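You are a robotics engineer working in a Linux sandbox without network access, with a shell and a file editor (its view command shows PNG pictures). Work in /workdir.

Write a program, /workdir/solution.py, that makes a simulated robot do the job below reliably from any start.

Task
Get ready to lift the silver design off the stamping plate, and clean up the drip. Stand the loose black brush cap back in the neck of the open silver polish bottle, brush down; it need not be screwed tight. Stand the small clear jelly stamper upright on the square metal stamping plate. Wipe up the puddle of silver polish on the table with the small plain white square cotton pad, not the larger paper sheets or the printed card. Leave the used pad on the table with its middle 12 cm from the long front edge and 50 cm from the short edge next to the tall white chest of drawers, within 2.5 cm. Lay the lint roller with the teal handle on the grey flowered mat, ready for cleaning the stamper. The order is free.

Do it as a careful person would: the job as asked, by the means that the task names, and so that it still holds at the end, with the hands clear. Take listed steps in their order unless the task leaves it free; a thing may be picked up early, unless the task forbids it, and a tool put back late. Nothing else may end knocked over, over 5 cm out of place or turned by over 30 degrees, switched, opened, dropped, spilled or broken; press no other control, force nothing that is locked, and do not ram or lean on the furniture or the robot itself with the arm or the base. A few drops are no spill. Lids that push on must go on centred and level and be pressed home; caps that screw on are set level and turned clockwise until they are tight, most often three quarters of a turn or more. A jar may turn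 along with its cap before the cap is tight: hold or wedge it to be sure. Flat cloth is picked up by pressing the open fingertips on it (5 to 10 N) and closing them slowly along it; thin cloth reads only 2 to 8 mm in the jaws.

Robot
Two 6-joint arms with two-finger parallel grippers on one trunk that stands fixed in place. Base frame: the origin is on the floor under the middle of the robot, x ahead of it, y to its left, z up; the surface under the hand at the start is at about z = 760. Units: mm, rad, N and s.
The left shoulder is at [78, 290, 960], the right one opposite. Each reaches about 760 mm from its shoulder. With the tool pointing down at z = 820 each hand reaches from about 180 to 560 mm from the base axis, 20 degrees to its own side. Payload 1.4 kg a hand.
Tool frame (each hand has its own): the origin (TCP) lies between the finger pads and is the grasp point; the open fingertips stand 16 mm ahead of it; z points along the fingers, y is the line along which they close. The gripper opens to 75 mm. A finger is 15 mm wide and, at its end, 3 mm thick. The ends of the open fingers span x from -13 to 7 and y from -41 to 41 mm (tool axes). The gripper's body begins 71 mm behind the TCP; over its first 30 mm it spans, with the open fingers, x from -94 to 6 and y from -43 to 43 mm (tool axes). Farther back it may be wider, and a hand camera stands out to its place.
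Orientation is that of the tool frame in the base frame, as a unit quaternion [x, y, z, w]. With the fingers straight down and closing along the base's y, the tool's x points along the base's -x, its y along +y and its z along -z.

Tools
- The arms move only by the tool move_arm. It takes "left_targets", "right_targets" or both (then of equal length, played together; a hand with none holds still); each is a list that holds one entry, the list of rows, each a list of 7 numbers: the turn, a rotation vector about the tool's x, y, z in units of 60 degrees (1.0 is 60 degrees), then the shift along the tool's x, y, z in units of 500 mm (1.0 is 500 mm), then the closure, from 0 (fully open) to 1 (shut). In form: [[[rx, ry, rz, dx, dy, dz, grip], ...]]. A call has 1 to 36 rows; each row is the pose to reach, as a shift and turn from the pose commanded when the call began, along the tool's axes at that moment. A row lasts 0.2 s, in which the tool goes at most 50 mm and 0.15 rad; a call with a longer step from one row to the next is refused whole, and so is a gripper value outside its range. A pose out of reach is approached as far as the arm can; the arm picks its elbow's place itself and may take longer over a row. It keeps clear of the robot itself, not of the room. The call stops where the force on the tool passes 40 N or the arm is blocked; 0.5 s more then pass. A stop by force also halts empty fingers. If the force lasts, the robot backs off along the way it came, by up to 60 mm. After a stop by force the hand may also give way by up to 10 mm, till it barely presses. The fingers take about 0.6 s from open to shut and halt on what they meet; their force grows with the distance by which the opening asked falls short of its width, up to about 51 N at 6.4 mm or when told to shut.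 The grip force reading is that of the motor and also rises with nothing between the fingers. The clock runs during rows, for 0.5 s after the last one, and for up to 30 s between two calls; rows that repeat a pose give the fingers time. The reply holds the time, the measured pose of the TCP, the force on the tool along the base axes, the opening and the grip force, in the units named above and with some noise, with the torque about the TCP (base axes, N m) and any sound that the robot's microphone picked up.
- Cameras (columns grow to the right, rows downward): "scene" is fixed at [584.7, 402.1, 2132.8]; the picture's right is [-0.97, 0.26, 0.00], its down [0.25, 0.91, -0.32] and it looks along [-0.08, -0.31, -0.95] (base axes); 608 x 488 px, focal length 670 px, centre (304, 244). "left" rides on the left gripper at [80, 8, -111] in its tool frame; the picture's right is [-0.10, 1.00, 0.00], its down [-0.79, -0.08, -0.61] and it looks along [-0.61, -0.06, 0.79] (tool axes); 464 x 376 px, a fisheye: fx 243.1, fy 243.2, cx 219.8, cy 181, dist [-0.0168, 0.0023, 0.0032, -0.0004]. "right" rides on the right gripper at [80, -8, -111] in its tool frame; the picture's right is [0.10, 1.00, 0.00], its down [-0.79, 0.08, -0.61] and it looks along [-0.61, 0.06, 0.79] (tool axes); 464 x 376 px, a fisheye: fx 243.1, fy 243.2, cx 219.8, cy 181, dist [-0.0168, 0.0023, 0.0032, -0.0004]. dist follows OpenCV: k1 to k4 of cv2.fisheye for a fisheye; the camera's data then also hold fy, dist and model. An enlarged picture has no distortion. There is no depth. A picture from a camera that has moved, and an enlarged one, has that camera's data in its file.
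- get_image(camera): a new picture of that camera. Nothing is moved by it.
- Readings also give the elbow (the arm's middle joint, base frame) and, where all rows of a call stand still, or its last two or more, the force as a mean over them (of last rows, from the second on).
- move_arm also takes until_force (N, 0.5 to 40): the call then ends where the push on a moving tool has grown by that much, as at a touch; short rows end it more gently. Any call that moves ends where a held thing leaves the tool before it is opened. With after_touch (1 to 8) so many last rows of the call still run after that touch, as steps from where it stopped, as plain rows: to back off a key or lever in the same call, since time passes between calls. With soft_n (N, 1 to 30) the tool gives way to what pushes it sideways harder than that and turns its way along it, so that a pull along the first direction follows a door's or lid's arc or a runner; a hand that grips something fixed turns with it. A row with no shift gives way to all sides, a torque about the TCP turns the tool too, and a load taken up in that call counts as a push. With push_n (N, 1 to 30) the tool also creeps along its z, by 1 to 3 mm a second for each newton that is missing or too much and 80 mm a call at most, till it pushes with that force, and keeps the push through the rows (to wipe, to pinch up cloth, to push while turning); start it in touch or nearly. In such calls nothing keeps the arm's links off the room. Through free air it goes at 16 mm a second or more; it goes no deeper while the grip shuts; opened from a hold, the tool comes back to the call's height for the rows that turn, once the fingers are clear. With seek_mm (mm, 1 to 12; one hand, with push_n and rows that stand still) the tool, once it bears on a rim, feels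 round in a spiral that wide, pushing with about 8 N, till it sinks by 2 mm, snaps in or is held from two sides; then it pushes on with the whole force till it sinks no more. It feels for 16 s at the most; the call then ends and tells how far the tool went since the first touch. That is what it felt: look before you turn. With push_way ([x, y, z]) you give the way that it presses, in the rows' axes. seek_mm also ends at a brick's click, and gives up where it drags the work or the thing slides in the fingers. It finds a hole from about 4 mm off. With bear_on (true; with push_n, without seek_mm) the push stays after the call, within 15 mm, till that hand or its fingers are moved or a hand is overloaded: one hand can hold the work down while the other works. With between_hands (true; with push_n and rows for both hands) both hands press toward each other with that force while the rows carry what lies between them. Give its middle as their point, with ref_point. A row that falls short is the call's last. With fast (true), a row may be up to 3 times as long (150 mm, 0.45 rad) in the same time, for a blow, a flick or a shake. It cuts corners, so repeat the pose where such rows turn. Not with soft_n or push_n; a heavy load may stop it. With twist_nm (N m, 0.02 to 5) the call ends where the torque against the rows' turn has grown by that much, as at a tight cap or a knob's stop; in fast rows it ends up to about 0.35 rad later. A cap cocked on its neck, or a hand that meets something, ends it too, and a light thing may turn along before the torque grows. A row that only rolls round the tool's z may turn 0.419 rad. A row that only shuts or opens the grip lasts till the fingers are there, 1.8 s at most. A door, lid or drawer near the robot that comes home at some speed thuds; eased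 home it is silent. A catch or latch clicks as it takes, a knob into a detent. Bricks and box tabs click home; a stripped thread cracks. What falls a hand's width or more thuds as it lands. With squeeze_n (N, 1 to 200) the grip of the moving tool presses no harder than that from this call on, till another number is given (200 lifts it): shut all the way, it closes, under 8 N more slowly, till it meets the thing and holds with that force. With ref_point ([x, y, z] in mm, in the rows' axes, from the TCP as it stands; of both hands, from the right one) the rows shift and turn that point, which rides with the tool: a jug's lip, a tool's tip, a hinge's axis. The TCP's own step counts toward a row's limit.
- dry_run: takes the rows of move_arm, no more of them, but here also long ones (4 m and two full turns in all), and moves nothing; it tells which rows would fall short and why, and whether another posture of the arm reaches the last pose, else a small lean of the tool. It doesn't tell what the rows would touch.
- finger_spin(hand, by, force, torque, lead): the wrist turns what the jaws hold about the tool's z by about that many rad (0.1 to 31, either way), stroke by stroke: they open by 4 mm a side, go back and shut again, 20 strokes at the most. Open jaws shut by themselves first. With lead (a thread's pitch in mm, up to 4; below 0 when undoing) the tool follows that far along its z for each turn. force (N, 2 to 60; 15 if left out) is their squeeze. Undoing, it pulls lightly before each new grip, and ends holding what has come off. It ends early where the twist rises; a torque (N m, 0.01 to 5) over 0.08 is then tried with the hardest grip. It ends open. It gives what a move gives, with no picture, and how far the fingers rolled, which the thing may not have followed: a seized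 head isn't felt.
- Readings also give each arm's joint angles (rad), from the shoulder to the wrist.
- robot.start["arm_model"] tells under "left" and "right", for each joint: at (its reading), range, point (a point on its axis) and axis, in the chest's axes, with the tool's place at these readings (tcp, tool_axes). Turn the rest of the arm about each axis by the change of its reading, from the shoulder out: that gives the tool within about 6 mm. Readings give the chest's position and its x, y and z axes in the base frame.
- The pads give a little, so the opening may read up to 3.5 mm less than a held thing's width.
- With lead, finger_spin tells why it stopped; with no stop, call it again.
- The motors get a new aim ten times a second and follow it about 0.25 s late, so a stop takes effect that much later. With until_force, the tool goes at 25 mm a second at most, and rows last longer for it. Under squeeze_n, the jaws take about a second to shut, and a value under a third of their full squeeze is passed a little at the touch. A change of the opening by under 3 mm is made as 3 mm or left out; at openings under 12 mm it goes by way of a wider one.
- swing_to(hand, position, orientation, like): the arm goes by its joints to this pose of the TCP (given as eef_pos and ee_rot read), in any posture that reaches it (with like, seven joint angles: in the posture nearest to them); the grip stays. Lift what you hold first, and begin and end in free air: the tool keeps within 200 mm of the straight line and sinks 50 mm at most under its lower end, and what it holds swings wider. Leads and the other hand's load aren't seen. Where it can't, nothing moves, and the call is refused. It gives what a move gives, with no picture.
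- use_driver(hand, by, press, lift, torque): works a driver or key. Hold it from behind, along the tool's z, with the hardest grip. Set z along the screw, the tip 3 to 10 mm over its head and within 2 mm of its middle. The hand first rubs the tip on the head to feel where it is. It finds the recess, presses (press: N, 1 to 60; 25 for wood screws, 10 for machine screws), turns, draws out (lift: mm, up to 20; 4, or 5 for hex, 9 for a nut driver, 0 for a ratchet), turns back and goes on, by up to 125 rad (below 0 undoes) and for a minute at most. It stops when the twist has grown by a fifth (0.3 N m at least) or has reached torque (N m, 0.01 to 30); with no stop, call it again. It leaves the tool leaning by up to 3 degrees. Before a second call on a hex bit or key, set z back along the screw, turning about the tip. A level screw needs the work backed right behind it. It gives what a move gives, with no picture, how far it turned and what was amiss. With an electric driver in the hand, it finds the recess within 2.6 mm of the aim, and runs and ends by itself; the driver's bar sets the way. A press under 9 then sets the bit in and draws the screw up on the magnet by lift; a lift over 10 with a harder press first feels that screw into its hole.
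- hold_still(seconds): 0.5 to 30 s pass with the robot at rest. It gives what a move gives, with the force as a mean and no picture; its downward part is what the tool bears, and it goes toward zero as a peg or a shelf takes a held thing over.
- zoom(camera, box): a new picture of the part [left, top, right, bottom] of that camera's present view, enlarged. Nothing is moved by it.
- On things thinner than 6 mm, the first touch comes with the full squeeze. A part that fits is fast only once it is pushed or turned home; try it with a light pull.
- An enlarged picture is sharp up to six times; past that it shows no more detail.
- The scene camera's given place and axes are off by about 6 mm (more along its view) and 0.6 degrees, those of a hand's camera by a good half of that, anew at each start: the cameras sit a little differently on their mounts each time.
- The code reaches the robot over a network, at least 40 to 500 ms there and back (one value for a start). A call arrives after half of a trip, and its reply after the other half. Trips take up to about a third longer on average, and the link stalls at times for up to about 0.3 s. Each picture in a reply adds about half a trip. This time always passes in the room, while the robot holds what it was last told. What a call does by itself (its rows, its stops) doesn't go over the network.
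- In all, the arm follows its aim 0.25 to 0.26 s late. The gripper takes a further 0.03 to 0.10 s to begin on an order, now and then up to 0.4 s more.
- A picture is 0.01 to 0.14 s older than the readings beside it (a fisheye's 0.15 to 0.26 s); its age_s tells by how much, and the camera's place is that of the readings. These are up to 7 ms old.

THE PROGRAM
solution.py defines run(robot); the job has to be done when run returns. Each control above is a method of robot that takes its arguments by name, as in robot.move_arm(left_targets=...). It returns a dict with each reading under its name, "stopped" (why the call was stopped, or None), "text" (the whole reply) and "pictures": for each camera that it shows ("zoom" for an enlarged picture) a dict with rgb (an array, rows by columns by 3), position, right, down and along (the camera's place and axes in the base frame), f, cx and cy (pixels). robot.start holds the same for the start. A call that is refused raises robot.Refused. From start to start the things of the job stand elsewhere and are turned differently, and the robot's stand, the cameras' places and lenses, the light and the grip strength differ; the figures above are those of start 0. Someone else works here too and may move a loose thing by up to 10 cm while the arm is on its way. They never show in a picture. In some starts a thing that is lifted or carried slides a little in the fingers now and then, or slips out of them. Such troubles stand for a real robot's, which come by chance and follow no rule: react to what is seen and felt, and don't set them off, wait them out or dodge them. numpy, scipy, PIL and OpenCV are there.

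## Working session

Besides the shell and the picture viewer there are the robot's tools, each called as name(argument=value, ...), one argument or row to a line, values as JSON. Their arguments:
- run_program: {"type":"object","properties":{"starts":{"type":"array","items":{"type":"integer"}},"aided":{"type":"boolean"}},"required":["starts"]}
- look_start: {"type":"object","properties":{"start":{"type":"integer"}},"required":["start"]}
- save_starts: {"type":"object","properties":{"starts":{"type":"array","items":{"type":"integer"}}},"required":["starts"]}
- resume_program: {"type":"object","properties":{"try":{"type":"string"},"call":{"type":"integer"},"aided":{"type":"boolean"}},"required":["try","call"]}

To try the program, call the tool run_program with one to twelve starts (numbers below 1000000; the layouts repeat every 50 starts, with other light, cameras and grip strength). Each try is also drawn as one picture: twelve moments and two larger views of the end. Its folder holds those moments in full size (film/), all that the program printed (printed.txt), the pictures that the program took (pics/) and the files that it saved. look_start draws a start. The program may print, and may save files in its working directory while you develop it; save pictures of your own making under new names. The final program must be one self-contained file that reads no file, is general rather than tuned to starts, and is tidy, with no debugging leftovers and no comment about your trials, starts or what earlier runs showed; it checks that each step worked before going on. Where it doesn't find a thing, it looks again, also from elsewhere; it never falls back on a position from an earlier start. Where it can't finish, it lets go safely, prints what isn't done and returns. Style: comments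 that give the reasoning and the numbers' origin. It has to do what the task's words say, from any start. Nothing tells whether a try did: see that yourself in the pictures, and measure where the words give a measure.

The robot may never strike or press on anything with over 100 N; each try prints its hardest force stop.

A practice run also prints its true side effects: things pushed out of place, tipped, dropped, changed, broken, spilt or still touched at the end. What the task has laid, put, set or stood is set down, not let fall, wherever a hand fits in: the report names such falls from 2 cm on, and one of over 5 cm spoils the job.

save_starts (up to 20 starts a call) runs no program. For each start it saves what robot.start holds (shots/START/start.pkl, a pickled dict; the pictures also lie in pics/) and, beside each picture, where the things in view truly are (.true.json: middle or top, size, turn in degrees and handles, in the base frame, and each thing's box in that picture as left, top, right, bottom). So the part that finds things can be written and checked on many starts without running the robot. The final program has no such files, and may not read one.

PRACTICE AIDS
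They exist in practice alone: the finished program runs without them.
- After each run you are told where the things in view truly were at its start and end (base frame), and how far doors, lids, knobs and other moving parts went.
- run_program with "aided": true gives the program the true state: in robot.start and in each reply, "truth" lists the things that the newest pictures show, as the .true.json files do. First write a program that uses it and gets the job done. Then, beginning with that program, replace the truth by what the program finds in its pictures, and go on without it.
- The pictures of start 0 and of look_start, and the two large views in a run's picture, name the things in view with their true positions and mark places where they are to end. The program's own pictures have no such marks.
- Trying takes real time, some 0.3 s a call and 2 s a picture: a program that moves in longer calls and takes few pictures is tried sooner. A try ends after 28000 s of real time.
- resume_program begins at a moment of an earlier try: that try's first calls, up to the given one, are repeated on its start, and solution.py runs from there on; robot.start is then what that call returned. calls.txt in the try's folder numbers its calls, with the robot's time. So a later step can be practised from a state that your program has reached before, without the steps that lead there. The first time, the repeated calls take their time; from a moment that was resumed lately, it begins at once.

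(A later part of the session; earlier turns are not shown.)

```bash
cd /workdir && cat exp1.py exp2.py exp3.py exp4.py solution.py; ls runs; cat feas.py | head -70
```

```text
import sys; sys.path.insert(0,'/workdir')
import dev; M=dev.load(); globals().update({k:v for k,v in M.__dict__.items() if not k.startswith('__')})
np.set_printoptions(precision=1,suppress=True,linewidth=170)
def setup(robot):
    arms={h:Arm(robot,h) for h in ('left','right')}
    for a in arms.values():
        a.park=a.inverse(np.array([130,-490*a.sign,1010.]),leaning(-1.22*a.sign,0.))[0]
        a.swing([a.inverse(np.array([300,-470*a.sign,1000.]),leaning(-.6*a.sign,0.))[0]])
        if not a.find_fingers(): print('NO FINGERS')
        a.swing([a.park])
    sc=SceneCamera(robot);mat=Mat(sc)
    for a in arms.values(): a.mat=mat
    T=dev.things(robot.start);m=np.array(T['flowered work mat']['centre'])
    W=lambda p: mat.centre+turn(2,mat.yaw)@(np.array(p,float)-m)
    for v in mat.views: dev.keep('mat',v,centre=mat.centre,yaw=mat.yaw,T=T)
    dev.keep('scene',sc.picture())
    for v in sc.cover(corners(mat.centre+[-280,50,0],(170,480)),.9): dev.keep('front',v)
    return arms,sc,mat,T,m,W
def calib(a,mat,spots=((-130,90,900,.25,0),(-60,60,880,.55,1.5),(-60,60,880,.55,-1.5),(-30,40,880,.75,0)),looks={}):
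    for dx,dy,z,lean,roll in spots:
        p=mat.centre*[1,1,0]+[dx,-a.sign*dy,z];az=np.arctan2(*(p-a.shoulder)[1::-1])
        q,sp=a.solve(p,leaning(az,lean)@turn(2,roll))
        if sp<3: continue
        a.swing([q]);p0=a.pose()[0];v=a.locate()
        if v is None: print('calib failed');continue
        dev.keep('calib',v)
        for k,c in looks.items():
            pts=np.array([at_height(c,761),at_height(c,815)])
            if a.camera().inset(pts).min()>25: dev.keep(k,a.enlarged(pts,22),at=c)
def xyz(x,z): return np.stack([x[...,0],x[...,1],z+0*x[...,0]],-1)
def cap_lines(top,axis,eye): return [arc(top,axis,7.9,eye,.9,5.38,21),arc(top+32*axis,axis,8,eye,-1.3,1.3,17)]+flanks(top,top+32*axis,8,eye)
def fit(view,lines,x,reach,step):
    E=Edges(view,3);x,s=search(lambda x:E.score(lines(x)),x,reach,step)
    E=Edges(view,1.3);return search(lambda x:E.score(lines(x)),x,step,np.array(step)/2,2)
def run(robot):
    robot=dev.Rec(robot)
    arms,sc,mat,T,m,W=setup(robot)
    import feas
    bot=W(T['silver stamping polish']['centre']);st=W(T['jelly stamper']['centre'])
    b=heading(np.radians(25)+mat.yaw);mouth=W(m+[-7,-15,9])-b*-2.5
    obs=feas.obstacles(mat.centre,bot,st);obs2=feas.obstacles(mat.centre,None,st).tolist()+[(bot[0],bot[1],14,793)]
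    for a in arms.values():
        calib(a,mat,looks=dict(bottle=bot,stamper=st));a.swing([a.park])
    best=(np.inf,)
    for a in arms.values():
        pitch,roll,s=combinations(np.radians(np.arange(40,62,2.)),np.radians(np.arange(-20,21,2.5)),[16.,20.,24.])
        R=grasp_axes(b,-UP,pitch,roll)
        corner=np.array([6.5,0,15.5]);drop=8-1.5-11*np.abs(np.sin(roll))
        p=mouth-s[:,None]*b-R@corner+(drop/np.cos(roll))[:,None]*(np.cos(pitch)[:,None]*R[...,0]+np.sin(pitch)[:,None]*R[...,2])
        c1=strain(a,p,R,28,obs,45)+(roll/.35)**2+((pitch-.95)/.5)**2
        for i in np.argsort(c1)[:150]:
            if not np.isfinite(c1[i]): break
            yaw=np.radians(np.arange(0,360,3.));R2=grasp_axes(-UP,heading(0.),np.full(len(yaw),pitch[i]),yaw)
            held=R[i].T@(mouth-p[i]);p2=at_height(bot,797)-R2@held
            c=c1[i]+strain(a,p2,R2,24,obs2,0,lift=55);j=c.argmin()
            if c[j]<best[0]: best=(c[j],a,p[i],R[i],p2[j],R2[j],held,np.degrees([pitch[i],roll[i],yaw[j]]),s[i],c1[i])
    print(best[0],best[1].side,best[6:])
    _,a,p,R,p2,R2,held=best[:7]
    def settle(p,R,within,tries=6):
        out=[]
        for k in range(tries+1):
            ok=a.locate();h,A=a.pose();miss=max(np.linalg.norm(h-p),40*np.linalg.norm(rotvec(A@R.T)));out.append(miss if ok else -miss)
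            if miss<within or k==tries: return np.array(out)
            a.shift(p,R)
    a.swing([a.solve(drawn_back(a,p,R,130),R)[0],a.solve(drawn_back(a,p,R,40),R)[0]],opening=28)
    print('pre',settle(drawn_back(a,p,R,40),R,2));v=a.enlarged(np.array([mouth-35*b,mouth+30*b]),14);dev.keep('lying',v)
    top=mouth-32*b;x,s=fit(v,lambda x:cap_lines(xyz(x,770),heading(x[...,2]),v.C),[*top[:2],np.radians(25)],[6,6,.2],[1,1,.04]);print('cap',x[:2]-top[:2],np.degrees(x[2]),s)
    p=p+xyz(x,770)-top;top=xyz(x,770);b=heading(x[2]);mouth=top+32*b
    a.shift(p+8*UP,R);print('near',settle(p+8*UP,R,1.5))
    a.shift(p,R);print('at',settle(p,R,1),a.pose()[0]-p,a.reply[a.side+'_contact_force'])
    pp,RR=a.pose();htop=RR.T@(top-pp);axis=RR.T@b;h=[*htop,np.arctan2(-axis[0],axis[2])];h[1]=0;print('held',htop,np.degrees(h[3]))
    print('w',a.jaws(0,squeeze_n=20))
    print(a.shift(drawn_back(a,p,R,80),R),a.width())
    ax=lambda t:np.stack([-np.sin(t),0*t,np.cos(t)],-1)
    def look(tag,extra=()):
        pp,RR=a.pose();v=a.enlarged(np.array([pp+RR@h[:3],pp+RR@(h[:3]+61*ax(np.array(h[3]))),*extra]),22);dev.keep(tag,v,pose=(pp,RR),h=h)
        u=v.placed(*a.mount);x,s=fit(u,lambda x:cap_lines(x[...,:3],ax(x[...,3]),u.C),h,[3,.5,3,.1],[.75,.5,.75,.025])
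        print(tag,x[:3],round(np.degrees(x[3]),1),'tip',x[:3]+61*ax(x[3]),round(s,2));return v,x
    look('lifted')
    a.swing([a.solve(p2+110*UP,R2)[0],a.solve(p2+60*UP,R2)[0]],step=25)
    def target(z):
        A=spin(np.cross(R2@ax(h[3]),-UP))@R2;return at_height(bot,z)-A@(h[:3]+61*ax(h[3])),A
    h=np.array(h);p3,R3=target(830)
    print('hover',settle(p3-5*unit(R3[:,2]*[1,1,0]),R3,2))
    v,h=look('hover',[at_height(bot,790)])
    x,s=fit(v,lambda x:[arc(xyz(x,808),UP,r,v.C) for r in (4.25,5.8)],bot[:2],[3,3],[.3,.3]);print('neck',x-bot[:2],s);bot=x
    for z,within in ((818,1),(812,.7),(805,1),(795,1.2),(784,.7),(777,1),(770,1.5)):
        p3,R3=target(z);r=a.shift(p3,R3);miss=settle(p3,R3,within,3);pp,RR=a.pose()
        print(z,r,miss,pp+RR@(h[:3]+61*ax(h[3]))-at_height(bot,z),a.reply[a.side+'_contact_force']);look(str(z),[at_height(bot,780)])
    a.jaws(26);look('open',[at_height(bot,780)])
    print(a.shift(p3+45*UP,R3));a.locate();dev.keep('after',a.enlarged(np.array([at_height(bot,761),at_height(bot,830)]),20),at=bot)
    a.swing([a.solve(p2+110*UP,R2)[0],a.park]);sc.picture()
    print([(t['name'],t['centre'],t['tilt']) for t in robot.last['truth'] if 'cap' in t['name'] or 'silver' in t['name']])
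from exp1 import *
def run(robot):
    robot=dev.Rec(robot)
    arms,sc,mat,T,m,W=setup(robot)
    a=arms['right'];calib(a,mat)
    pad=W(m+[-248,-150,0]);pud=W(m+[-245,0,0]);A=m[0]<570
    op=20;tip=np.array([0,0,15.5]) if A else np.array([6.5,0,15.5]);lean=0. if A else .4
    R=leaning(1.2,lean)
    def P(p,h): return at_height(p,762+h)-R@tip
    def st(tag,r=None):
        p,B=a.pose();print(tag,r and r[:60],p+B@tip-pud,a.width(),a.reply['right_contact_force'],a.reply['time']);dev.keep('w'+tag,a.enlarged(np.array([at_height(p+B@tip,760)]),100))
    def land(p):
        a.swing([a.solve(P(p,100),R)[0],a.solve(P(p,25),R)[0]],opening=op);print('loc',a.locate() is not None);a.shift(P(p,8),R);a.shift(P(p,4),R);a.play([a.aim]*8,push_n=3)
    def drag(to,step=10,f=3):
        p,B=a.aim;h,C=a.pose();d=(pud+[*to,0]-h-C@tip)*[1,1,0];n=int(np.linalg.norm(d)//step)+1
        return a.play([(p+d*i/n,B) for i in range(1,n+1)],push_n=f)
    def lift():
        p,B=a.aim;a.play([(p+[0,0,z],B) for z in (15,30,45,60)]);a.swing([a.inverse(*a.aim)[0]])
    def measure(tag):
        here=a.pose()[0];lift();a.swing([a.solve(at_height(here,900),R)[0],a.park])
        for v in sc.cover(corners(pud+[-25,-110,0],(70,170)),.5): dev.keep('m'+tag,v)
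        p=W(dev.things(robot.last)['cotton pad']['centre']);print(tag,p-pud);return p
    land(pad)
    for to in ([-65,-70],[-65,60],[-65,68],[5,68],[10,62],[10,62]): drag(to)
    st('start');land(measure('0'));st('landed')
    for k in range(1,7):
        st('go',drag([10-k*10.5,62-k*52],(1 if k==1 else 5) if A else 2))
    land(measure('1'));st('go',drag([-58,-275],.3));measure('2')
from exp1 import *
def run(robot):
    robot=dev.Rec(robot)
    a=Arm(robot,'right');a.park=a.inverse(np.array([130,-490,1010.]),leaning(-1.22,0.))[0];a.closure=1-30/75
    sc=SceneCamera(robot);mat=Mat(sc);a.mat=mat
    dev.keep('mat',mat.views[0],centre=mat.centre)
    pud=mat.centre+[-245,0,0];R=leaning(.1,0.);tip=np.array([0,0,15.5])
    def P(p,h): return at_height(p,762+h)-R@tip
    def st(tag,r=None):
        p,B=a.pose();print(tag,r and r[:60],p+B@tip-pud,a.width(),a.reply['right_contact_force'],a.reply['time']);dev.keep('w'+tag,a.enlarged(np.array([at_height(p+B@tip,760)]),100))
    def land(p):
        a.swing([a.solve(P(p,100),R)[0],a.solve(P(p,25),R)[0]]);a.shift(P(p,8),R);a.shift(P(p,4),R);a.play([a.aim]*8,push_n=3)
    def drag(to,step=10,f=3):
        p,B=a.aim;h,C=a.pose();d=(pud+[*to,0]-h-C@tip)*[1,1,0];n=int(np.linalg.norm(d)//step)+1
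        return a.play([(p+d*i/n,B) for i in range(1,n+1)],push_n=f)
    def lift():
        p,B=a.aim;a.play([(p+[0,0,z],B) for z in (15,30,45,60)]);a.swing([a.inverse(*a.aim)[0]])
    def measure(tag):
        here=a.pose()[0];lift();a.swing([a.solve(at_height(here,900),R)[0],a.park])
        for v in sc.cover(corners(pud+[-25,-110,0],(70,170)),.5): dev.keep('m'+tag,v)
        p=np.array(dev.things(robot.last)['cotton pad']['centre'])-[548,0,761]+mat.centre;print(tag,p-pud);return p
    a.swing([a.solve(P(pud+[30,-100,0],100),R)[0]]);print(a.locate() is not None)
    land(pud+[-55,-271,0]);drag([0,-265]);drag([0,-260]);st('a')
    for y in (-200,-150,-100,-50): st('go',drag([2,y],1.5))
    drag([2,-120]);land(measure('1'));drag([2,-50]);st('go',drag([2,10],1.5));drag([2,-100]);measure('2')
from exp1 import *
def run(robot):
    robot=dev.Rec(robot)
    arms={h:Arm(robot,h) for h in ('left','right')}
    for a in arms.values():
        a.park=a.inverse(np.array([130,-490*a.sign,1010.]),leaning(-1.22*a.sign,0.))[0]
        a.swing([a.inverse(np.array([300,-470*a.sign,1000.]),leaning(-.6*a.sign,0.))[0]])
        if not a.find_fingers(): print('NO FINGERS')
        a.swing([a.park])
    sc=SceneCamera(robot);mat=Mat(sc)
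    for a in arms.values(): a.mat=mat
    T=dev.things(robot.start);T.update(dev.things(robot.last));dev.keep('scene',sc.picture());T.update(dev.things(robot.last))
    m=np.array(T['flowered work mat']['centre'])
    W=lambda p: mat.centre+turn(2,mat.yaw)@(np.array(p,float)-m)
    for v in mat.views: dev.keep('mat',v,centre=mat.centre,yaw=mat.yaw,T=T)
    for v in sc.cover(corners(mat.centre+[-130,40,0],(320,500)),.9): dev.keep('wide',v)
    a=arms['right'];calib(a,mat)
    a.swing([a.park]);a.reply=robot.hold_still(seconds=.5);dev.keep('edge',a.picture())
    a.swing([a.solve(np.array([260,-470,1000.]),leaning(-1.57,0.))[0]]);a.reply=robot.hold_still(seconds=.5);dev.keep('edge',a.picture())
    pad=W(m+[-248,-150,0])
    for z in (900,820):
        a.swing([a.solve(at_height(pad,z),leaning(-.96,0.))[0]],opening=24);ok=a.locate();print(ok is not None,end=' ');dev.keep('padfull',a.picture());dev.keep('pad',a.enlarged(corners(pad,(40,40))),at=pad)
    a.swing([a.solve(at_height(pad,950),leaning(-.96,0.))[0],a.park])
    a=arms['left'];calib(a,mat)
    if 'lint roller' not in T: return
    r=W(T['lint roller']['centre']);yaw=np.radians(T['lint roller']['yaw']) if 'yaw' in T['lint roller'] else 0.
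    p=at_height(r-20*heading(yaw),860)
    Q=[a.solve(p,leaning(yaw+k*np.pi,0.))[0] for k in (0,1)];Q=[q for q in Q if (q>LOW).all() and (q<HIGH).all()]
    for q in Q[:1]:
        a.swing([a.solve(p+80*UP,a.forward(q)[1])[0],q]);ok=a.locate();print(ok is not None,end=' ');dev.keep('roller',a.picture(),at=r,yaw=yaw)
import sys; sys.path.insert(0,'/workdir')
from exp4 import run
003_start2
004_start2
005_start2
006_start0
006_start1
006_start2
006_start3
006_start4
006_start5
007_start1
008_start1
009_start4
010_start1
010_start4
011_start1
012_start1
012_start4
013_start1
014_start1
015_start1
015_start4
016_start1
016_start4
017_start1
017_start4
018_start1
018_start4
019_start27
019_start8
020_start27
020_start8
021_start27
021_start8
022_start27
022_start8
023_start27
023_start8
024_start8
025_start8
026_start0
026_start10
026_start11
026_start14
026_start17
026_start2
026_start23
026_start25
026_start28
026_start3
026_start5
026_start7
from lib import *
from tools import *
def hand_balls(h,w):
    out=[]
    # fingers: (z, x from, thickness)
    for z,x0,t in ((14.5,-8,3),(8,-13,4),(0,-19,5),(-10,-26,7),(-20,-34,11),(-32,-47,16),(-45,-62,22),(-57,-85,27)):
        r=t/2
        for x in np.linspace(6-min(r,5),x0+min(r,5),max(2,int((6-x0)/max(t,6))+1)):
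            for s in (1,-1): out.append((x,s*(w/2+r),z,r,0))
    for x in np.linspace(-4,-87,5):
        for y in np.linspace(-1,1,5)*max(38,w/2+18): out.append((x,y,-72,11,1));out.append((x,y*.8,-86,11,1))
    for z in (-110,-135,-165,-200): out.append((-44,0,z,34 if z>-150 else 40,1))
    y=-8.5*SIGN[h]
    for x in np.arange(-10,80,10): out.append((x,y,-123,6,2))
    out.append((87,y,-121,18,2))
    return np.array(out)
def obstacles(m,bot,st):
    o=[(m[0]+a,m[1]+b,17,796) for a,b in ((-115,115),(-108,170),(-48,175),(-98,255),(-93,315),(-38,255),(-33,315))]
    o+=[(m[0]+a,m[1]+b,14,829) for a,b in ((-93,-255),(-83,-315),(-23,-260),(-13,-315),(-78,-380))]
    if bot is not None: o+=[(bot[0],bot[1],14,795),(bot[0],bot[1],7,808)]
    if st is not None: o+=[(st[0],st[1],17,820)]
    return np.array(o,float)
def clear(h,p,R,w,obs):
    B=hand_balls(h,w);P=p[:,None]+np.einsum('nij,kj->nki',R,B[:,:3]);r=B[:,3]
    tab=P[...,2]-r-761
    tip=tab[:,B[:,2]>5].min(1);tab=(tab+np.maximum(0,(B[:,2]+60)/6))[:,B[:,2]<=5].min(1)
    d=np.full(len(p),99.)
    for x,y,rr,top in obs:
        a=np.maximum(np.hypot(P[...,0]-x,P[...,1]-y)-rr,0);b=np.maximum(P[...,2]-top,0)
        d=np.minimum(d,(np.hypot(a,b)-r).min(1))
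    return tip,tab,d
def layouts():
  for s in range(30):
    T={}
    for c in ['scene','left','right']:
        for o in json.load(open(f'shots/{s}/pics/000_{c}.true.json'))['things']: T[o['name']]=o
    yield s,np.array(T['flowered work mat']['centre']),np.array(T['silver stamping polish']['centre']),np.array(T['jelly stamper']['centre'])
def frames(b,u,th,ps):
    # b brush dir, u = "down" side perpendicular; tool z = cos th * b + sin th * u'
    v=np.cross(b,u);up=np.cos(ps)[:,None]*u+np.sin(ps)[:,None]*v
    z=np.cos(th)[:,None]*b+np.abs(np.sin(th))[:,None]*up
    x=np.sign(th)[:,None]*(np.abs(np.sin(th))[:,None]*b-np.cos(th)[:,None]*up)
    return np.stack([x,np.cross(z,x),z],-1)
if __name__=='__main__':
  b=np.array([np.cos(np.radians(25)),np.sin(np.radians(25)),0])
  for s,m,bot,st in layouts():
    cap=np.array([m[0]-7,m[1]-15,770])-b*16
    obs=obstacles(m,bot,st);line=f'{s:2d} {m[:2].astype(int)} bot {(bot-m)[:2].astype(int)} '
    for h in ('right','left'):
        th,ps=[a.ravel() for a in np.meshgrid(np.radians(np.r_[-160:-19:4,20:161:4]),np.radians(np.arange(-40,41,5)))]
        R=frames(b,np.array([0,0,-1.]),th,ps)
        G=np.array([0,0,9.]);p=cap-R@G
        tip,_,_=clear(h,p,R,22,obs[:0]);G=G+np.maximum(0,1-tip)[:,None]/(-R[:,2,2:3])*[0,0,1];p=cap-np.einsum('nij,nj->ni',R,G)
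        q,sl=ik(h,p,R);tip,tab,d=clear(h,p,R,28,obs)
        ok=(sl>2)&(margin(q)>.06)&(tab>6)&(d>5)&(G[:,2]<14)
        res={}
        for t in np.unique(th[ok]):
            ya=np.radians(np.arange(0,360,5.));R2=frames(np.array([0,0,-1.]),np.array([1.,0,0]),np.full(len(ya),t),ya)
            k=ok&(th==t);g=G[k].min(0)
            p2=np.array([bot[0],bot[1],815])-R2@g;q2,s2=ik(h,p2,R2);q3,s3=ik(h,p2+[0,0,40],R2)
            _,tab2,d2=clear(h,p2,R2,28,obstacles(m,None,st))
            ok2=(s2>2)&(s3>2)&(margin(q2)>.06)&(margin(q3)>.06)&(tab2>6)&(d2>5)
            res[int(round(np.degrees(t)))]=(np.degrees(np.abs(ps[k]).min()),ok2.sum())
        good=[f'{t}/{int(round(v[0]))}:{v[1]}' for t,v in res.items() if v[1]]
        ks=sorted(res)
        line+=f' | {h[0]} pick {ks[:1]+ks[-1:]} n{len(ks)} ins '+' '.join(good[::max(1,len(good)//3)])
    print(line)
```

View /workdir/start0/pics/000_scene.png

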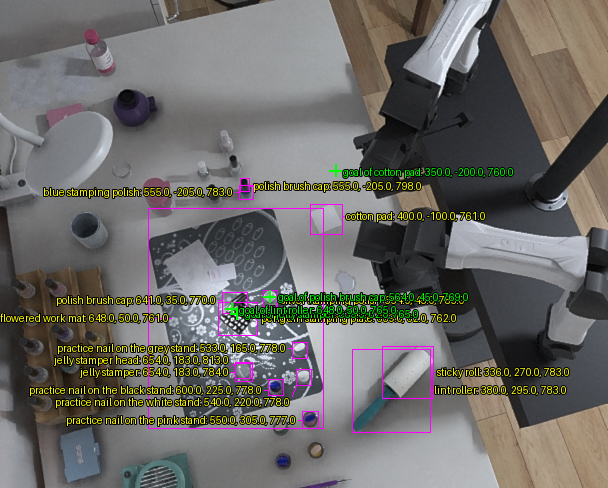

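```bash
cd /workdir && python - <<'E'
import re
s=open('src/f_survey.py').read()
s=s.replace("""        sharp = np.linalg.norm(plan.blurred(shade, 0.9) - plan.blurred(shade, 2.5), axis=2) > 0.05
""","""        sharp = np.linalg.norm(plan.blurred(shade, 0.9) - plan.blurred(shade, 2.5), axis=2) > 0.04
""")
s=s.replace("cv2.MORPH_CLOSE, disc(3)))","cv2.MORPH_CLOSE, disc(8)))")
s=s.replace("""        taken = broad(plan.blurred(plan.relief, 1.0) > 0.3, 9 / plan.step)  # sheets and cards
        taken |= ~self.on_mat(plan.points, 0) | ~plan.seen
""","""        shade, mat = np.log(grey(plan.view.rgb) + 12), self.on_mat(plan.points, 0) & plan.seen
        pale = np.maximum(plan.relief, shade - np.percentile(shade[mat], 30) - 0.25)
        taken = broad(plan.blurred(pale, 1.0) > 0.3, 9 / plan.step) | ~mat  # sheets and cards
""")
s=s.replace("""        bare = ndimage.minimum_filter(plan.seen, 15) & (self.mat.local(plan.points)[..., 0] < -MAT_HALF[0] - 10)
""","""        before_mat = -MAT_HALF[0] - self.mat.local(plan.points)[..., 0]
        bare = ndimage.minimum_filter(plan.seen, 15) & (before_mat > 10) & (before_mat < 215)  # within the table
""")
open('src/f_survey.py','w').write(s)
s=open('src/c_arm.py').read()
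s=s.replace("""            self.aim = part[-1]
            if self.reply["stopped"] or "push_n" in options:  # the controller has changed its aim
                self.aim = self.reading()
            if self.reply["stopped"]:
                return self.reply["stopped"]
""","""            self.aim = part[-1]
            if self.reply["stopped"]:
                self.aim = self.reading()
                return self.reply["stopped"]
""")
open('src/c_arm.py','w').write(s)
E
python t18.py
```

```text
0 [] 3 [(1210, [-249.0, -2.0])] (np.float64(-416.8), np.float64(-0.0)) 11s
2 [] 3 [(1235, [-249.0, 0.0])] (np.float64(-416.9), np.float64(0.0)) 12s
3 [] 3 [(1182, [-249.0, 1.0])] (np.float64(-416.7), np.float64(-0.0)) 12s
5 [] 3 [(1151, [-249.0, 2.0])] (np.float64(-416.6), np.float64(0.1)) 12s
7 [] 3 [(1210, [-249.0, 1.0])] (np.float64(-417.4), np.float64(-0.0)) 12s
10 [] 3 [(1148, [-249.0, -1.0])] (np.float64(-417.0), np.float64(0.1)) 13s
11 [] 3 [(1162, [-249.0, -2.0])] (np.float64(-417.3), np.float64(-0.0)) 11s
14 [] 4 [(1199, [-249.0, 3.0])] (np.float64(-416.9), np.float64(-0.0)) 11s
17 [] 3 [(1187, [-249.0, 3.0])] None 11s
23 [] 3 [(1149, [-249.0, -0.0])] None 11s
25 [] 3 [(1159, [-249.0, -1.0])] (np.float64(-416.6), np.float64(-0.1)) 11s
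28 [] 3 [(1205, [-249.0, 2.0])] None 12s
```

View /workdir/v/a.png

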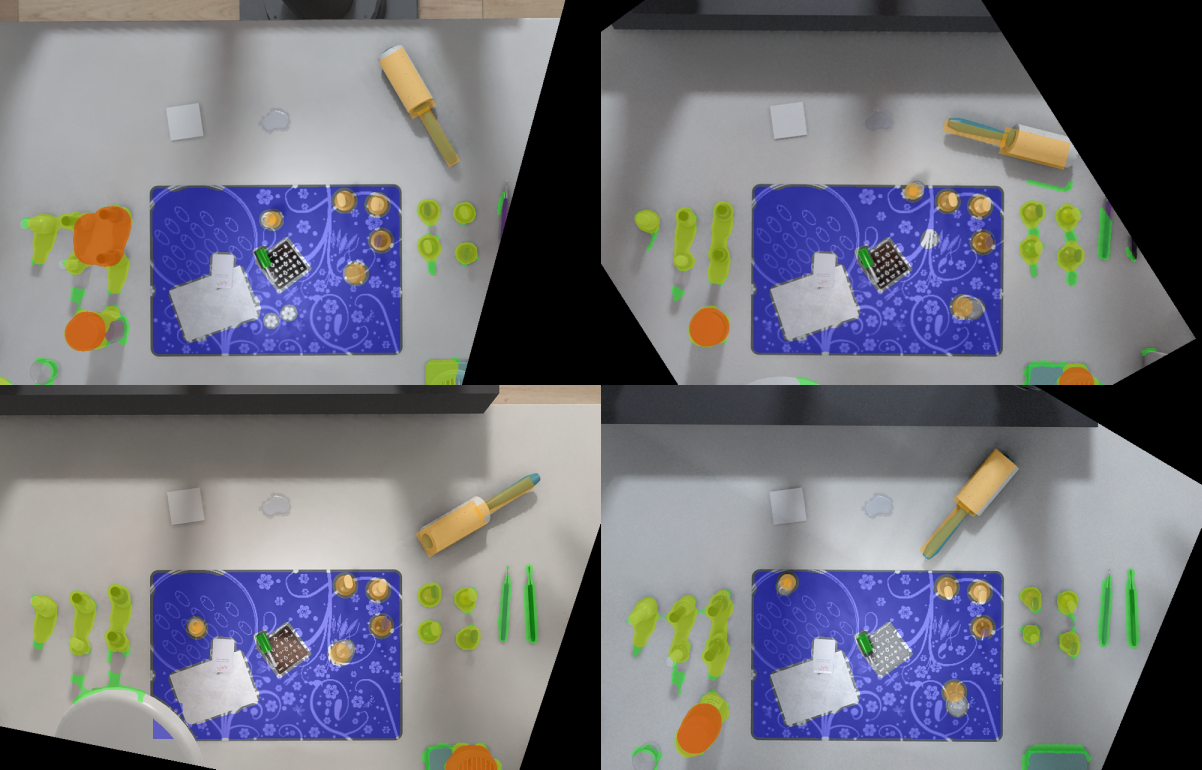

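```bash
cd /workdir && python - <<'E'
s=open('src/f_survey.py').read()
old=s[s.index("        mask = ndimage.binary_fill_holes("):s.index("    def bare_mat(self):")]
new='''        found = []
        for gap, width, height in ((3, 4, 15), (8, 22, 72), (3, 58, 180)):  # pens, polish bottles, jars
            mask = ndimage.binary_fill_holes(cv2.morphologyEx(np.uint8(broad(sharp, 1)), cv2.MORPH_CLOSE, disc(gap)))
            mask &= ~self.on_mat(plan.points, -9)
            found.append((plan.distance_to(broad(mask, width / 2)), TABLE_Z + height))
        return found

'''
s=s.replace(old,new).replace("> 0.3, 9 / plan.step) | ~mat","> 0.3, 14 / plan.step) | ~mat")
open('src/f_survey.py','w').write(s)

s=open('src/c_arm.py').read()
s=s.replace('''    def settle(self, p, R, within, tries=6, look=True):
        """Corrects by sight till the tool is within so many mm of a pose. Returns the distance."""
        for attempt in range(tries + 1):
            if look:
                self.locate()
            here, axes = self.pose()
            miss = max(np.linalg.norm(here - p), 40 * np.linalg.norm(rotvec(axes @ R.T)))
            if miss < within or attempt == tries:
                return miss
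            stop = self.shift(p, R)
            if stop:
                raise Trouble(f"the {self.side} arm was stopped: {stop}")
''','''    def glide(self, way, R, step, **options):
        """Moves the aim by a true offset, so that it keeps whatever lead it has on the tool."""
        q, _ = self.solve(self.pose()[0] + np.linspace(0, 1, 5)[:, None] * way, R)
        self.play(self.rows(self.inverse(*self.aim)[0] + q[1:] - q[0], step), **options)

    def settle(self, p, R, within, tries=4):
        """Goes to a pose near by and corrects by sight till the tool is within so many mm of it."""
        for _ in range(tries):
            self.shift(p, R)
            self.locate()
            here, axes = self.pose()
            miss = max(np.linalg.norm(here - p), 40 * np.linalg.norm(rotvec(axes @ R.T)))
            if miss < within:
                break
        return miss
''')
s=s.replace('''        """Sends poses (as the readings count them), a row each. Returns why it stopped, or None."""''','''        """Sends poses (as the readings count them), a row each."""''')
s=s.replace('''                return self.reply["stopped"]
        return None
''','''                raise Trouble(f"the {self.side} arm was stopped: {self.reply['stopped']}")
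''')
s=s.replace('''        poses = self.rows(stations, step) + [self.forward(q) for q in ending]
        stop = self.play(poses, opening)
        if stop:
            raise Trouble(f"the {self.side} arm was stopped: {stop}")
''','''        self.play(self.rows(stations, step) + [self.forward(q) for q in ending], opening)
''')
s=s.replace("        return self.play(self.rows(stations, step), opening, **options)","        self.play(self.rows(stations, step), opening, **options)")
s=s.replace('''    def jaws(self, opening, **options):
        self.play([self.aim] * 3, opening, **options)
        return self.width()
''','''    def jaws(self, opening, **options):
        self.play([self.aim] * 3, opening, **options)
        return self.width()

    def aside(self, x, y, azimuth):
        """Joint angles for a place high over the arm's own side of the table, fingers down."""
        return self.inverse(np.array([x, -y * self.sign, 1005.0]), leaning(-azimuth * self.sign, 0.0))[0]

    def park(self):
        """Goes where the arm hides nothing from the scene camera."""
        self.swing([self.aside(300, 400, 0.5), self.aside(130, 490, 1.22)])
''')
open('src/c_arm.py','w').write(s)
E
cat > src/g_errand.py <<'E'


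# ---------------------------------------------------------------- moving a thing

def frame(x):
    """The origin (on the floor) and axes of a thing at a place."""
    return lifted(x, 0.0), turn(2, x[..., 2] if x.shape[-1] > 2 else 0 * x[..., 0])


def compose(outer, inner):
    return outer[0] + (outer[1] @ inner[0][..., None])[..., 0], outer[1] @ inner[1]


def pick_out(arrays, index):
    return tuple(a[index] for a in arrays)


def sight(arm, shape, x, reach):
    """A thing's place as the hand camera shows it, within reach mm of x."""
    view = arm.picture()
    points = np.concatenate(shape.lines(x, view.C))
    if np.ptp(view.pixels(points), axis=0).max() < 150:
        view = arm.enlarged(points, 10 + 2 * reach)
    x, score = shape.fit(view, x, reach)
    if score < shape.least_close:
        raise Trouble(f"{shape.name} is not where it was")
    return x


class Errand:
    """Takes a thing from its place to a goal, with the arm and the grip that suit both ends.

    A grip is a pose of the tool in the thing's own frame, a goal is a place for that frame; grips()
    and goals() give many of each, with their costs. BALLS is the thing's shape in its frame.
    """

    PLUMB = 10.0  # the last part of the way down, which has to be vertical

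    def __init__(self, arms, survey):
        self.survey, self.x = survey, survey[self.SHAPE]
        self.obstacles = survey.obstacles(without=self.SHAPE)
        self.targets, self.holding = self.goals(), False
        options = []
        for arm in arms:
            *grips, cost = self.grips(arm)
            picks = compose(frame(self.x), grips)
            cost = cost + stretch(arm, *picks)
            ok = np.isfinite(cost)
            cost[ok] += crowding(arm, *pick_out(picks, ok), self.OPENING, self.obstacles)
            best = np.argsort(cost)[:min(np.isfinite(cost).sum(), 120)]
            options.append((*self.pair(arm, pick_out(grips, best), cost[best], frame(self.x)), arm))
        self.cost, self.grip, self.goal, self.arm = min(options, key=lambda option: option[0])
        if not np.isfinite(self.cost):
            raise Trouble(f"neither arm can take {self.SHAPE.name} to its place")

    def pair(self, arm, grips, cost, start):
        """The cheapest grip and goal, after their cost. Less turning of the joints is better."""
        *goals, extra = self.targets
        if not len(cost) or not len(extra):
            return np.inf, None, None
        i, j = combinations(np.arange(len(cost)), np.arange(len(extra)))
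        places = compose(pick_out(goals, j), pick_out(grips, i))
        way = arm.solve(*places)[0] - arm.solve(*compose(start, grips))[0][i]
        cost = cost[i] + extra[j] + stretch(arm, *places, self.PLUMB) + 0.06 * (way ** 2).sum(-1)
        total, k = cheapest(cost, lambda k: crowding(arm, *pick_out(places, k), self.OPENING, self.obstacles, self.PLUMB))
        return total, pick_out(grips, i[k]), pick_out(goals, j[k])

    def run(self):
        self.base = frame(self.x)  # the frame over which the hand is
        self.take()
        self.carry()
        self.deliver()

    def over(self, height):
        p, R = compose(self.base, self.grip)
        return raised(self.arm, p, height), R

    def take(self):
        arm = self.arm
        arm.swing([arm.aside(300, 400, 0.5), arm.solve(*self.over(130))[0], arm.solve(*self.over(70))[0]],
                  opening=self.OPENING)
        arm.locate()
        for height, within, reach in ((30, 3, 12), (10, 1.5, 4), (0, 1, 2)):
            self.x = sight(arm, self.SHAPE, self.x, reach)
            self.base = frame(self.x)
            miss = arm.settle(*self.over(height), within)
        if miss > 4:
            raise Trouble(f"the hand does not get to {self.SHAPE.name}")
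        self.holding, self.taken = True, self.grip
        arm.jaws(0, squeeze_n=self.SQUEEZE)
        self.check_hold()

    def check_hold(self):
        if not self.WIDTH[0] < self.arm.width() < self.WIDTH[1]:
            raise Trouble(f"{self.SHAPE.name} is not in the fingers as it should be")

    def outline(self, eye):
        return self.SHAPE.lines(0 * self.x, eye)

    def look_at_grip(self, *others):
        """Follows a slide or turn between the pads. Returns the picture, which also shows others."""
        self.check_hold()
        arm, (p, R) = self.arm, self.taken
        lines = [(line - p) @ R for line in self.outline(p + R @ arm.mount[0])]
        here, axes = arm.pose()
        points = np.concatenate([here + np.concatenate(lines) @ axes.T, *others])
        view = arm.enlarged(points, 22) if np.ptp(arm.camera().pixels(points), axis=0).max() < 200 else arm.picture()

        def score(v):  # along the line of sight the picture says little, so no slide is preferred
            moved = [line @ turn(1, -v[:, 3]) + v[:, None, :3] for line in lines]
            return edges.score(moved) - 0.02 * np.log1p((v / [1.5, 0.7, 1.5, 0.04]) ** 2).sum(-1)

        slip = np.zeros(4)
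        for blur, reach, step, halvings in ((0.7, [9, 0, 9, 0.45], [1, 1, 1, 0.03], 0),
                                            (0.25, [1.5, 0.5, 1.5, 0.03], [0.5, 0.5, 0.5, 0.015], 2)):
            edges = Edges(view.placed(*arm.mount), max(1.2, blur * view.f[0] / 140))  # blur is in mm
            slip, quality = search(score, slip, reach, step, halvings)
        if quality > self.SHAPE.least_close:
            R = R @ turn(1, -slip[3])
            self.grip = p - R @ slip[:3], R
        return view

    def travel(self, base):
        """Carries the thing to over another frame, as low as is clear, so that a slip does no harm."""
        arm, (p, R) = self.arm, self.grip
        load = np.column_stack([(self.BALLS[:, :3] - p) @ R, self.BALLS[:, 3]])
        balls = np.vstack([hand_shape(arm, self.WIDTH[1]), load])
        ends = [compose(b, self.grip) for b in (self.base, base)]
        for height in (18, 25, 33, 42, 52, 65, 80, 100, 130):
            q = [arm.solve(raised(arm, p, height), R)[0] for p, R in ends]
            if clearance(balls, *arm.true_pose(np.linspace(*q, 40)), self.obstacles + [TABLE]).min() > 11:
                break
        arm.shift(*self.over(10))
        arm.shift(*self.over(height))
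        self.check_hold()
        self.base = base
        arm.swing(q[1:], step=25)
        arm.locate()

    def carry(self):
        for _ in range(3):
            self.travel((self.goal[0] + (self.PLUMB - 10) * UP, self.goal[1]))
            before = self.grip
            self.look_at_grip()
            if np.linalg.norm(rotvec(before[1].T @ self.grip[1])) < 0.1:
                return
            cost, _, goal = self.pair(self.arm, [a[None] for a in self.grip], np.zeros(1), self.base)
            if not np.isfinite(cost):
                break
            self.goal = goal
        raise Trouble(f"{self.SHAPE.name} has turned in the fingers")

    def deliver(self):
        self.set_down()

    def set_down(self):
        """Lowers the thing till it is aimed 1.5 mm into what it stands on; the soft arm takes that up."""
        self.arm.settle(*self.over(10), 2)
        self.look_at_grip()
        self.arm.settle(*self.over(3), 1.5, 2)
        self.arm.settle(*self.over(-1.5), 2, 2)
        self.let_go()

    def let_go(self):
        self.arm.jaws(self.OPENING)
        self.holding = False

    def withdraw(self):
        """Puts back what is still in the fingers, and leaves upward."""
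        arm = self.arm
        if self.holding and arm.width() > 3:
            with contextlib.suppress(Trouble):
                self.travel(frame(self.x))
                self.set_down()
        self.let_go()
        p, R = arm.pose()
        for height in (12, 50):
            arm.shift(raised(arm, p, height), R)
        arm.swing([arm.solve(raised(arm, p, 130), R)[0]])


def rod(places, radii, z):
    return np.array([(s, 0, z, r) for s, r in np.broadcast(places, radii)], float)


class StamperErrand(Errand):
    SHAPE, OPENING, SQUEEZE, WIDTH = STAMPER, 50.0, 20, (25, 37)
    BALLS = np.array([(0, 0, z, 18) for z in (775, 789, 803)], float)

    def grips(self, arm):
        """By its widest part, which is above its middle, so that it hangs upright."""
        azimuth, lean = combinations(np.radians(np.arange(0, 360, 7.5)), np.radians(np.arange(-10, 61, 5.0)))
        return np.tile(801 * UP, (len(lean), 1)), leaning(azimuth, lean), (lean - 0.45) ** 2

    def goals(self):
        yaw = np.radians(np.arange(0, 360, 7.5))
        return np.tile(at_height(self.survey[PLATE], PLATE.z - MAT_Z), (len(yaw), 1)), turn(2, yaw), 0 * yaw

    def deliver(self):
        plate = sight(self.arm, PLATE, self.survey[PLATE], 6)
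        self.base = at_height(plate, self.base[0][2]), self.base[1]
        self.set_down()


class RollerErrand(Errand):
    SHAPE, OPENING, SQUEEZE, WIDTH = ROLLER, 44.0, 40, (10, 26)
    BALLS = np.vstack([rod(np.arange(-96, 0, 12), 11, ROLLER.z), rod(np.arange(10, 97, 12), 23, ROLLER.z)])

    def grips(self, arm):
        """By the handle, near to the roll, which is the heavy end, but clear of it."""
        way, place, pitch = combinations([1.0, -1.0], [-28.0, -42.0, -56.0], np.radians(np.arange(55, 111, 5.0)))
        R = turn(2, np.arccos(way)) @ grasp_axes(heading(0.0), -UP, pitch, 0 * pitch)
        p = place[:, None] * heading(0.0) + ROLLER.z * UP
        gap = clearance(hand_shape(arm, self.WIDTH[0]), p, R, ROLLER.blocks(np.zeros(3))[:1])
        return p, R, np.where(gap > 6, (place / 70) ** 2 + (pitch - 1.6) ** 2, np.inf)

    def goals(self):
        """Places at which all of it lies on the bare mat, the roomier the better."""
        mat = self.survey.mat
        x, y, yaw = combinations(*(np.arange(-h, h, 8.0) for h in MAT_HALF), np.radians(np.arange(0, 360, 7.5)))
        origin = at_height(mat.centre, MAT_Z - TABLE_Z) + np.stack([x, y, 0 * x], -1) @ turn(2, mat.yaw).T
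        points = origin[:, None] + self.BALLS[:, :1] * heading(yaw)[:, None]
        room = (self.survey.bare_mat()(points) - self.BALLS[:, 3]).min(1)
        ok = room > 7
        return origin[ok], turn(2, yaw[ok]), 3 * np.exp(-room[ok] / 10)


class CapErrand(Errand):
    SHAPE, OPENING, SQUEEZE, WIDTH, PLUMB = CAP, 28.0, 20, (12, 19), 46.0
    BALLS = np.vstack([rod([-10, 0, 10], 9, CAP.z), rod(np.arange(18, 44, 5), 3, CAP.z)])
    TOP = np.array([-CAP.radius, 0, CAP.z])

    def grips(self, arm):
        """Slantwise from behind its top, so that the same grip can also hold it upright.

        The fingertips' corner comes 24 mm from the cap's mouth and 2.5 mm over the mat.
        """
        pitch, roll = combinations(np.radians(np.arange(40, 61, 2.0)), np.radians(np.arange(-20, 21, 2.5)))
        R = grasp_axes(heading(0.0), -UP, pitch, roll)
        inward = np.cos(pitch)[:, None] * R[..., 0] + np.sin(pitch)[:, None] * R[..., 2]
        drop = (6.5 - 11 * np.abs(np.sin(roll))) / np.cos(roll)
        p = self.TOP + [CAP_LENGTH - 24, 0, 0] + drop[:, None] * inward - R @ FINGER[3]
        return p, R, (roll / 0.35) ** 2 + ((pitch - 0.95) / 0.5) ** 2

    def goals(self):
        yaw = np.radians(np.arange(0, 360, 3.0))
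        Q = turn(2, yaw) @ turn(1, np.pi / 2)
        return at_height(self.survey[BOTTLE], SEATED_Z) - Q @ self.TOP, Q, 0 * yaw

    def outline(self, eye):
        return super().outline(eye)[:4]  # upright, the cap hides its stem from the camera

    def point(self, s):
        """In tool axes, the point of the cap's axis that is s from its top."""
        return (self.TOP + [s, 0, 0] - self.grip[0]) @ self.grip[1]

    def where(self, s):
        p, R = self.arm.pose()
        return p + R @ self.point(s)

    def look(self, reach):
        """Sees the cap and the bottle in one picture, so that the camera's own errors drop out."""
        self.arm.locate()
        view = self.look_at_grip(np.concatenate(BOTTLE.lines(self.bottle, self.arm.camera().C)))
        if reach:
            self.bottle, score = BOTTLE.fit(view, self.bottle, reach)
            if score < BOTTLE.least_close:
                raise Trouble("the open bottle is not where it was")

    def steer(self, s, target):
        """Moves a point of the cap's axis to a target, and the axis to the vertical."""
        R = self.arm.pose()[1]
        tilt = np.cross(R @ (self.point(1) - self.point(0)), -UP)
        R = spin(tilt) @ R if np.linalg.norm(tilt) > 0.02 else R
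        self.arm.shift(target - R @ self.point(s), R, step=6)

    def feed(self, s, depth):
        """Lowers the brush's end, or the cap's mouth, past the rim. Either has about 1.4 mm of play.

        Where it comes to rest on the rim, it is tried a little nearer and farther, since the
        camera tells that worst.
        """
        away = unit((at_height(self.bottle, 0) - self.arm.camera().C) * [1, 1, 0])
        for nudge in (0, 1, -1, 2, -2):
            for _ in range(7):
                self.steer(s, at_height(self.bottle, NECK_Z + 4) + nudge * away)
                self.look(0)
                miss = self.where(s) - at_height(self.bottle, NECK_Z + 4) - nudge * away
                if np.linalg.norm(miss / [0.6, 0.6, 2.0]) < 1:
                    break
            for z in (NECK_Z - 1, NECK_Z - depth):
                self.steer(s, at_height(self.bottle, z) + nudge * away)
                self.look(0)
            if self.where(s)[2] < NECK_Z - 3:
                return np.linalg.norm(self.where(s)[:2] - self.bottle) < 4
        return False

    def deliver(self):
        self.bottle = self.survey[BOTTLE]
        self.look(6)
        self.steer(BRUSH_END, at_height(self.bottle, NECK_Z + 10))
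        self.look(2)
        if not self.feed(BRUSH_END, 7):
            raise Trouble("the brush does not find the bottle's neck")
        self.holding = False  # from here on the neck holds the cap, if the hand has to let go
        self.steer(BRUSH_END, at_height(self.bottle, NECK_Z - 16))
        self.look(0)
        self.feed(CAP_LENGTH, 7.5)
        self.let_go()
E
sed -i 's/^import copy$/import contextlib\nimport copy/' src/a_core.py
cat > t19.py <<'E'
from t18 import *
import copy
mat,V,c,yaw,T,m0,W=fake(RUNS[1]);S0=Survey(mat,None)
class R: pass
def arms():
    r=R();r.start=pickle.load(open('shots/2/start.pkl','rb'));return [Arm(r,s) for s in ('right','left')]
A=arms();bare0=None
def shifted(s):
    T={}
    for cam in ['scene','left','right']:
        for o in json.load(open(f'shots/{s}/pics/000_{cam}.true.json'))['things']: T[o['name']]=o
    m=np.array(T['flowered work mat']['centre']);d=(m-c)*[1,1,0]
    S=copy.copy(S0);S.mat=copy.copy(S0.mat);S.mat.centre=c+d
    S.places={k:(None if v is None else v+np.r_[d[:2],0][:len(v)]) for k,v in S0.places.items()}
    S.stands=[x+d[:2] for x in S0.stands];S.clutter=[((lambda f:lambda p:f(p-d))(f),t) for f,t in S0.clutter]
    S.near=copy.copy(S0.near);S.near.points=S0.near.points+d
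    S.places[BOTTLE]=np.array(T['silver stamping polish']['centre'][:2]);S.places[STAMPER]=np.array(T['jelly stamper']['centre'][:2])
    # the pale patches of the old picture stay, which only makes it harder
    if 'lint roller' in T:
        a=np.array(T['lint roller']['centre']);b=np.array(T['sticky roll']['centre']) if 'sticky roll' in T else None
        y=np.arctan2(*(b-a)[1::-1]) if b is not None else np.radians(T['lint roller']['yaw']);S.places[ROLLER]=np.r_[a[:2],y]
    else: S.places[ROLLER]=None
    return S,m
for s in map(int,sys.argv[1:]) if sys.argv[1:] else range(30):
    S,m=shifted(s);line=f'{s:2d} {m[:2].astype(int)}'
    for E in (CapErrand,StamperErrand,RollerErrand):
        if S[E.SHAPE] is None: continue
        t=time.time()
        try:
            e=E(A,S);R_=compose(e.goal,e.grip)[1];line+=f' | {e.arm.side[0]} {e.cost:.1f} lean {np.degrees(np.arccos(-R_[2,2])):.0f}'
            if E is RollerErrand: line+=f' s {e.grip[0][0]:.0f} at {(e.goal[0]-m)[:2].round()} {np.degrees(np.arctan2(e.goal[1][1,0],e.goal[1][0,0])):.0f} n {len(e.targets[2])}'
        except Trouble as x: line+=' | NONE'
        line+=f' {time.time()-t:.0f}s'
        if E is CapErrand: S.places[CAPPED]=S[BOTTLE];S.places[BOTTLE]=S.places[CAP]=None
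        if E is StamperErrand: S.places[STAMPER]=S[PLATE][:2]
    print(line,flush=True)
E
python t19.py
```

```text
 0 [648  50] | r 2.4 lean 48 0s | l 0.2 lean 40 0s | NONE 1s
 1 [598  50] | r 1.0 lean 56 1s | l 0.1 lean 35 0s | l 1.4 lean 35 s -42 at [-15. 102.] -150 n 565 1s
 2 [648   0] | r 2.1 lean 54 0s | l 0.8 lean 45 0s | l 4.3 lean 20 s -56 at [-39.  86.] 30 n 592 1s
 3 [648 100] | l 0.8 lean 46 0s | l 0.1 lean 35 0s | l 1.6 lean 25 s -42 at [-78. -82.] -68 n 466 1s
 4 [598   0] | r 0.7 lean 50 1s | l 0.8 lean 55 0s | l 1.1 lean 20 s -42 at [ -7. 102.] 22 n 719 1s
 5 [598 100] | l 0.9 lean 58 1s | l 0.1 lean 40 0s | l 1.3 lean 20 s -28 at [-23.  94.] -142 n 687 1s
 6 [598  50] | r 1.1 lean 52 0s | l 0.0 lean 30 0s | l 1.7 lean 35 s -42 at [  9. 118.] -150 n 534 1s
 7 [648  50] | r 0.8 lean 46 0s | l 0.1 lean 40 0s | l 1.3 lean 15 s -28 at [-94. -26.] -90 n 836 1s
 8 [548   0] | l 0.7 lean 46 1s | l 0.2 lean 45 0s | l 1.1 lean 10 s -42 at [-94. -50.] -83 n 513 1s
 9 [598  50] | l 0.8 lean 46 1s | l 0.0 lean 35 0s | l 1.1 lean 20 s -42 at [  1. 102.] 22 n 507 1s
10 [598 100] | r 0.8 lean 48 1s | l 0.1 lean 35 0s | l 1.2 lean 5 s -28 at [-86.  -2.] -98 n 738 1s
11 [598 100] | l 0.7 lean 52 1s | l 0.2 lean 45 0s | l 1.3 lean 15 s -28 at [-55.  62.] 53 n 814 1s
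12 [598 100] | l 0.7 lean 50 1s | l 0.0 lean 30 0s | l 1.1 lean 10 s -42 at [-86. -34.] -75 n 836 1s
13 [598  50] | r 0.7 lean 50 1s | l 0.1 lean 40 0s | l 1.3 lean 5 s -28 at [-86.  -2.] -98 n 857 1s
14 [648   0] | r 0.7 lean 50 0s | l 2.1 lean 55 0s | l 1.4 lean 35 s -42 at [ -7. 102.] 22 n 703 1s
15 [648   0] | r 0.8 lean 50 0s | l 0.3 lean 45 0s | r 2.6 lean 35 s -56 at [-31.  94.] 30 n 600 1s
16 [598 100] | l 0.7 lean 50 1s | l 0.3 lean 50 0s | l 1.0 lean 5 s -28 at [-86.  -2.] -98 n 812 1s
17 [548   0] | l 0.7 lean 46 1s | l 0.0 lean 30 0s | l 1.0 lean 15 s -42 at [  9. 110.] 22 n 819 1s
18 [648  50] | r 0.8 lean 46 0s | l 0.1 lean 45 0s | l 1.1 lean 35 s -42 at [  1. 102.] 22 n 725 1s
19 [598   0] | r 0.7 lean 52 1s | l 0.1 lean 35 0s | l 1.2 lean 20 s -28 at [-39.  78.] 38 n 666 1s
20 [598 100] | l 0.7 lean 50 1s | l 0.2 lean 45 0s | l 1.2 lean 20 s -28 at [-23.  94.] -142 n 616 1s
21 [598  50] | r 0.9 lean 54 1s | l 0.1 lean 35 0s | l 1.3 lean 20 s -42 at [  1. 102.] 22 n 564 1s
22 [598 100] | l 0.7 lean 46 1s | l 0.1 lean 35 0s | l 1.2 lean 15 s -42 at [-78. -82.] -68 n 598 1s
23 [548 100] | l 0.7 lean 50 1s | l 0.0 lean 25 0s | l 0.9 lean 20 s -28 at [  1. 110.] -150 n 783 1s
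24 [598 100] | l 0.7 lean 50 1s | l 0.0 lean 35 0s | l 1.3 lean 5 s -28 at [-55.  62.] 53 n 652 1s
25 [598   0] | r 0.9 lean 56 0s | l 0.1 lean 35 0s | l 1.0 lean 25 s -42 at [  1. 102.] 22 n 762 1s
26 [648  50] | r 0.9 lean 46 0s | l 0.7 lean 45 0s | l 1.5 lean 15 s -28 at [-102.  -26.] -90 n 727 1s
27 [598   0] | r 0.9 lean 58 1s | l 0.7 lean 55 0s | l 1.6 lean 15 s -42 at [-15. 102.] 22 n 558 1s
28 [548 100] | l 0.7 lean 50 1s | l 0.0 lean 30 0s | l 0.9 lean 15 s -28 at [-86. -42.] 98 n 870 1s
29 [598  50] | r 0.7 lean 50 1s | l 0.3 lean 50 0s | l 0.9 lean 20 s -42 at [  1. 102.] 22 n 881 1s
```

```bash
cd /workdir && python - <<'E'
s=open('src/g_errand.py').read()
old=s[s.index("        way, place, pitch = combinations("):s.index("    def goals(self):\n        \"\"\"Places at which")]
new='''        way, place, pitch = combinations([1.0, -1.0], np.arange(-28.0, -71, -14), np.radians(np.arange(55, 136, 5.0)))
        R = turn(2, np.arccos(way)) @ grasp_axes(heading(0.0), -UP, pitch, 0 * pitch)
        p = place[:, None] * heading(0.0) + ROLLER.z * UP
        hand, (roll, handle) = hand_shape(arm, self.WIDTH[0]), ROLLER.blocks(np.zeros(3))
        gap = np.minimum(clearance(hand, p, R, [roll]), clearance(hand[hand[:, 2] < -50], p, R, [handle]))
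        return p, R, np.where(gap > 6, (place / 70) ** 2 + (pitch - 1.6) ** 2, np.inf)

'''
s=s.replace(old,new)
open('src/g_errand.py','w').write(s)
E
python t19.py 0 2 15 26 3; cat > t20.py <<'E'
from t18 import *
class R: pass
r=R();r.start=pickle.load(open('shots/2/start.pkl','rb'));A=[Arm(r,s) for s in ('right','left')]
for run in RUNS[:2]:
    mat,V,c,yaw,T,m,W=fake(run);S=Survey(mat,None);S.places[CAPPED]=S[BOTTLE];S.places[BOTTLE]=S.places[CAP]=None;S.places[STAMPER]=S[PLATE][:2]
    e=RollerErrand(A,S);print(e.cost,e.arm.side,e.grip[0],e.goal[0]-c,np.degrees(np.arctan2(e.goal[1][1,0],e.goal[1][0,0])),np.degrees(np.arccos(-e.grip[1][2,2])))
E
python t20.py
```

```text
 0 [648  50] | r 2.4 lean 48 0s | l 0.2 lean 40 0s | NONE 1s
 2 [648   0] | r 2.1 lean 54 0s | l 0.8 lean 45 0s | l 4.3 lean 20 s -56 at [-39.  86.] 30 n 592 1s
15 [648   0] | r 0.8 lean 50 0s | l 0.3 lean 45 0s | r 2.6 lean 35 s -56 at [-31.  94.] 30 n 600 1s
26 [648  50] | r 0.9 lean 46 0s | l 0.7 lean 45 0s | l 1.5 lean 15 s -28 at [-102.  -26.] -90 n 727 1s
 3 [648 100] | l 0.8 lean 46 0s | l 0.1 lean 35 0s | l 1.6 lean 25 s -42 at [-78. -82.] -68 n 466 1s
3.787571245102532 left [-42.   0. 783.] [ -31.15  101.8  -760.  ] -149.99999999999997 35.0
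4.601356543172747 left [-56.   0. 783.] [ -38.61   85.95 -760.  ] 29.999999999999996 24.99999999999999
```

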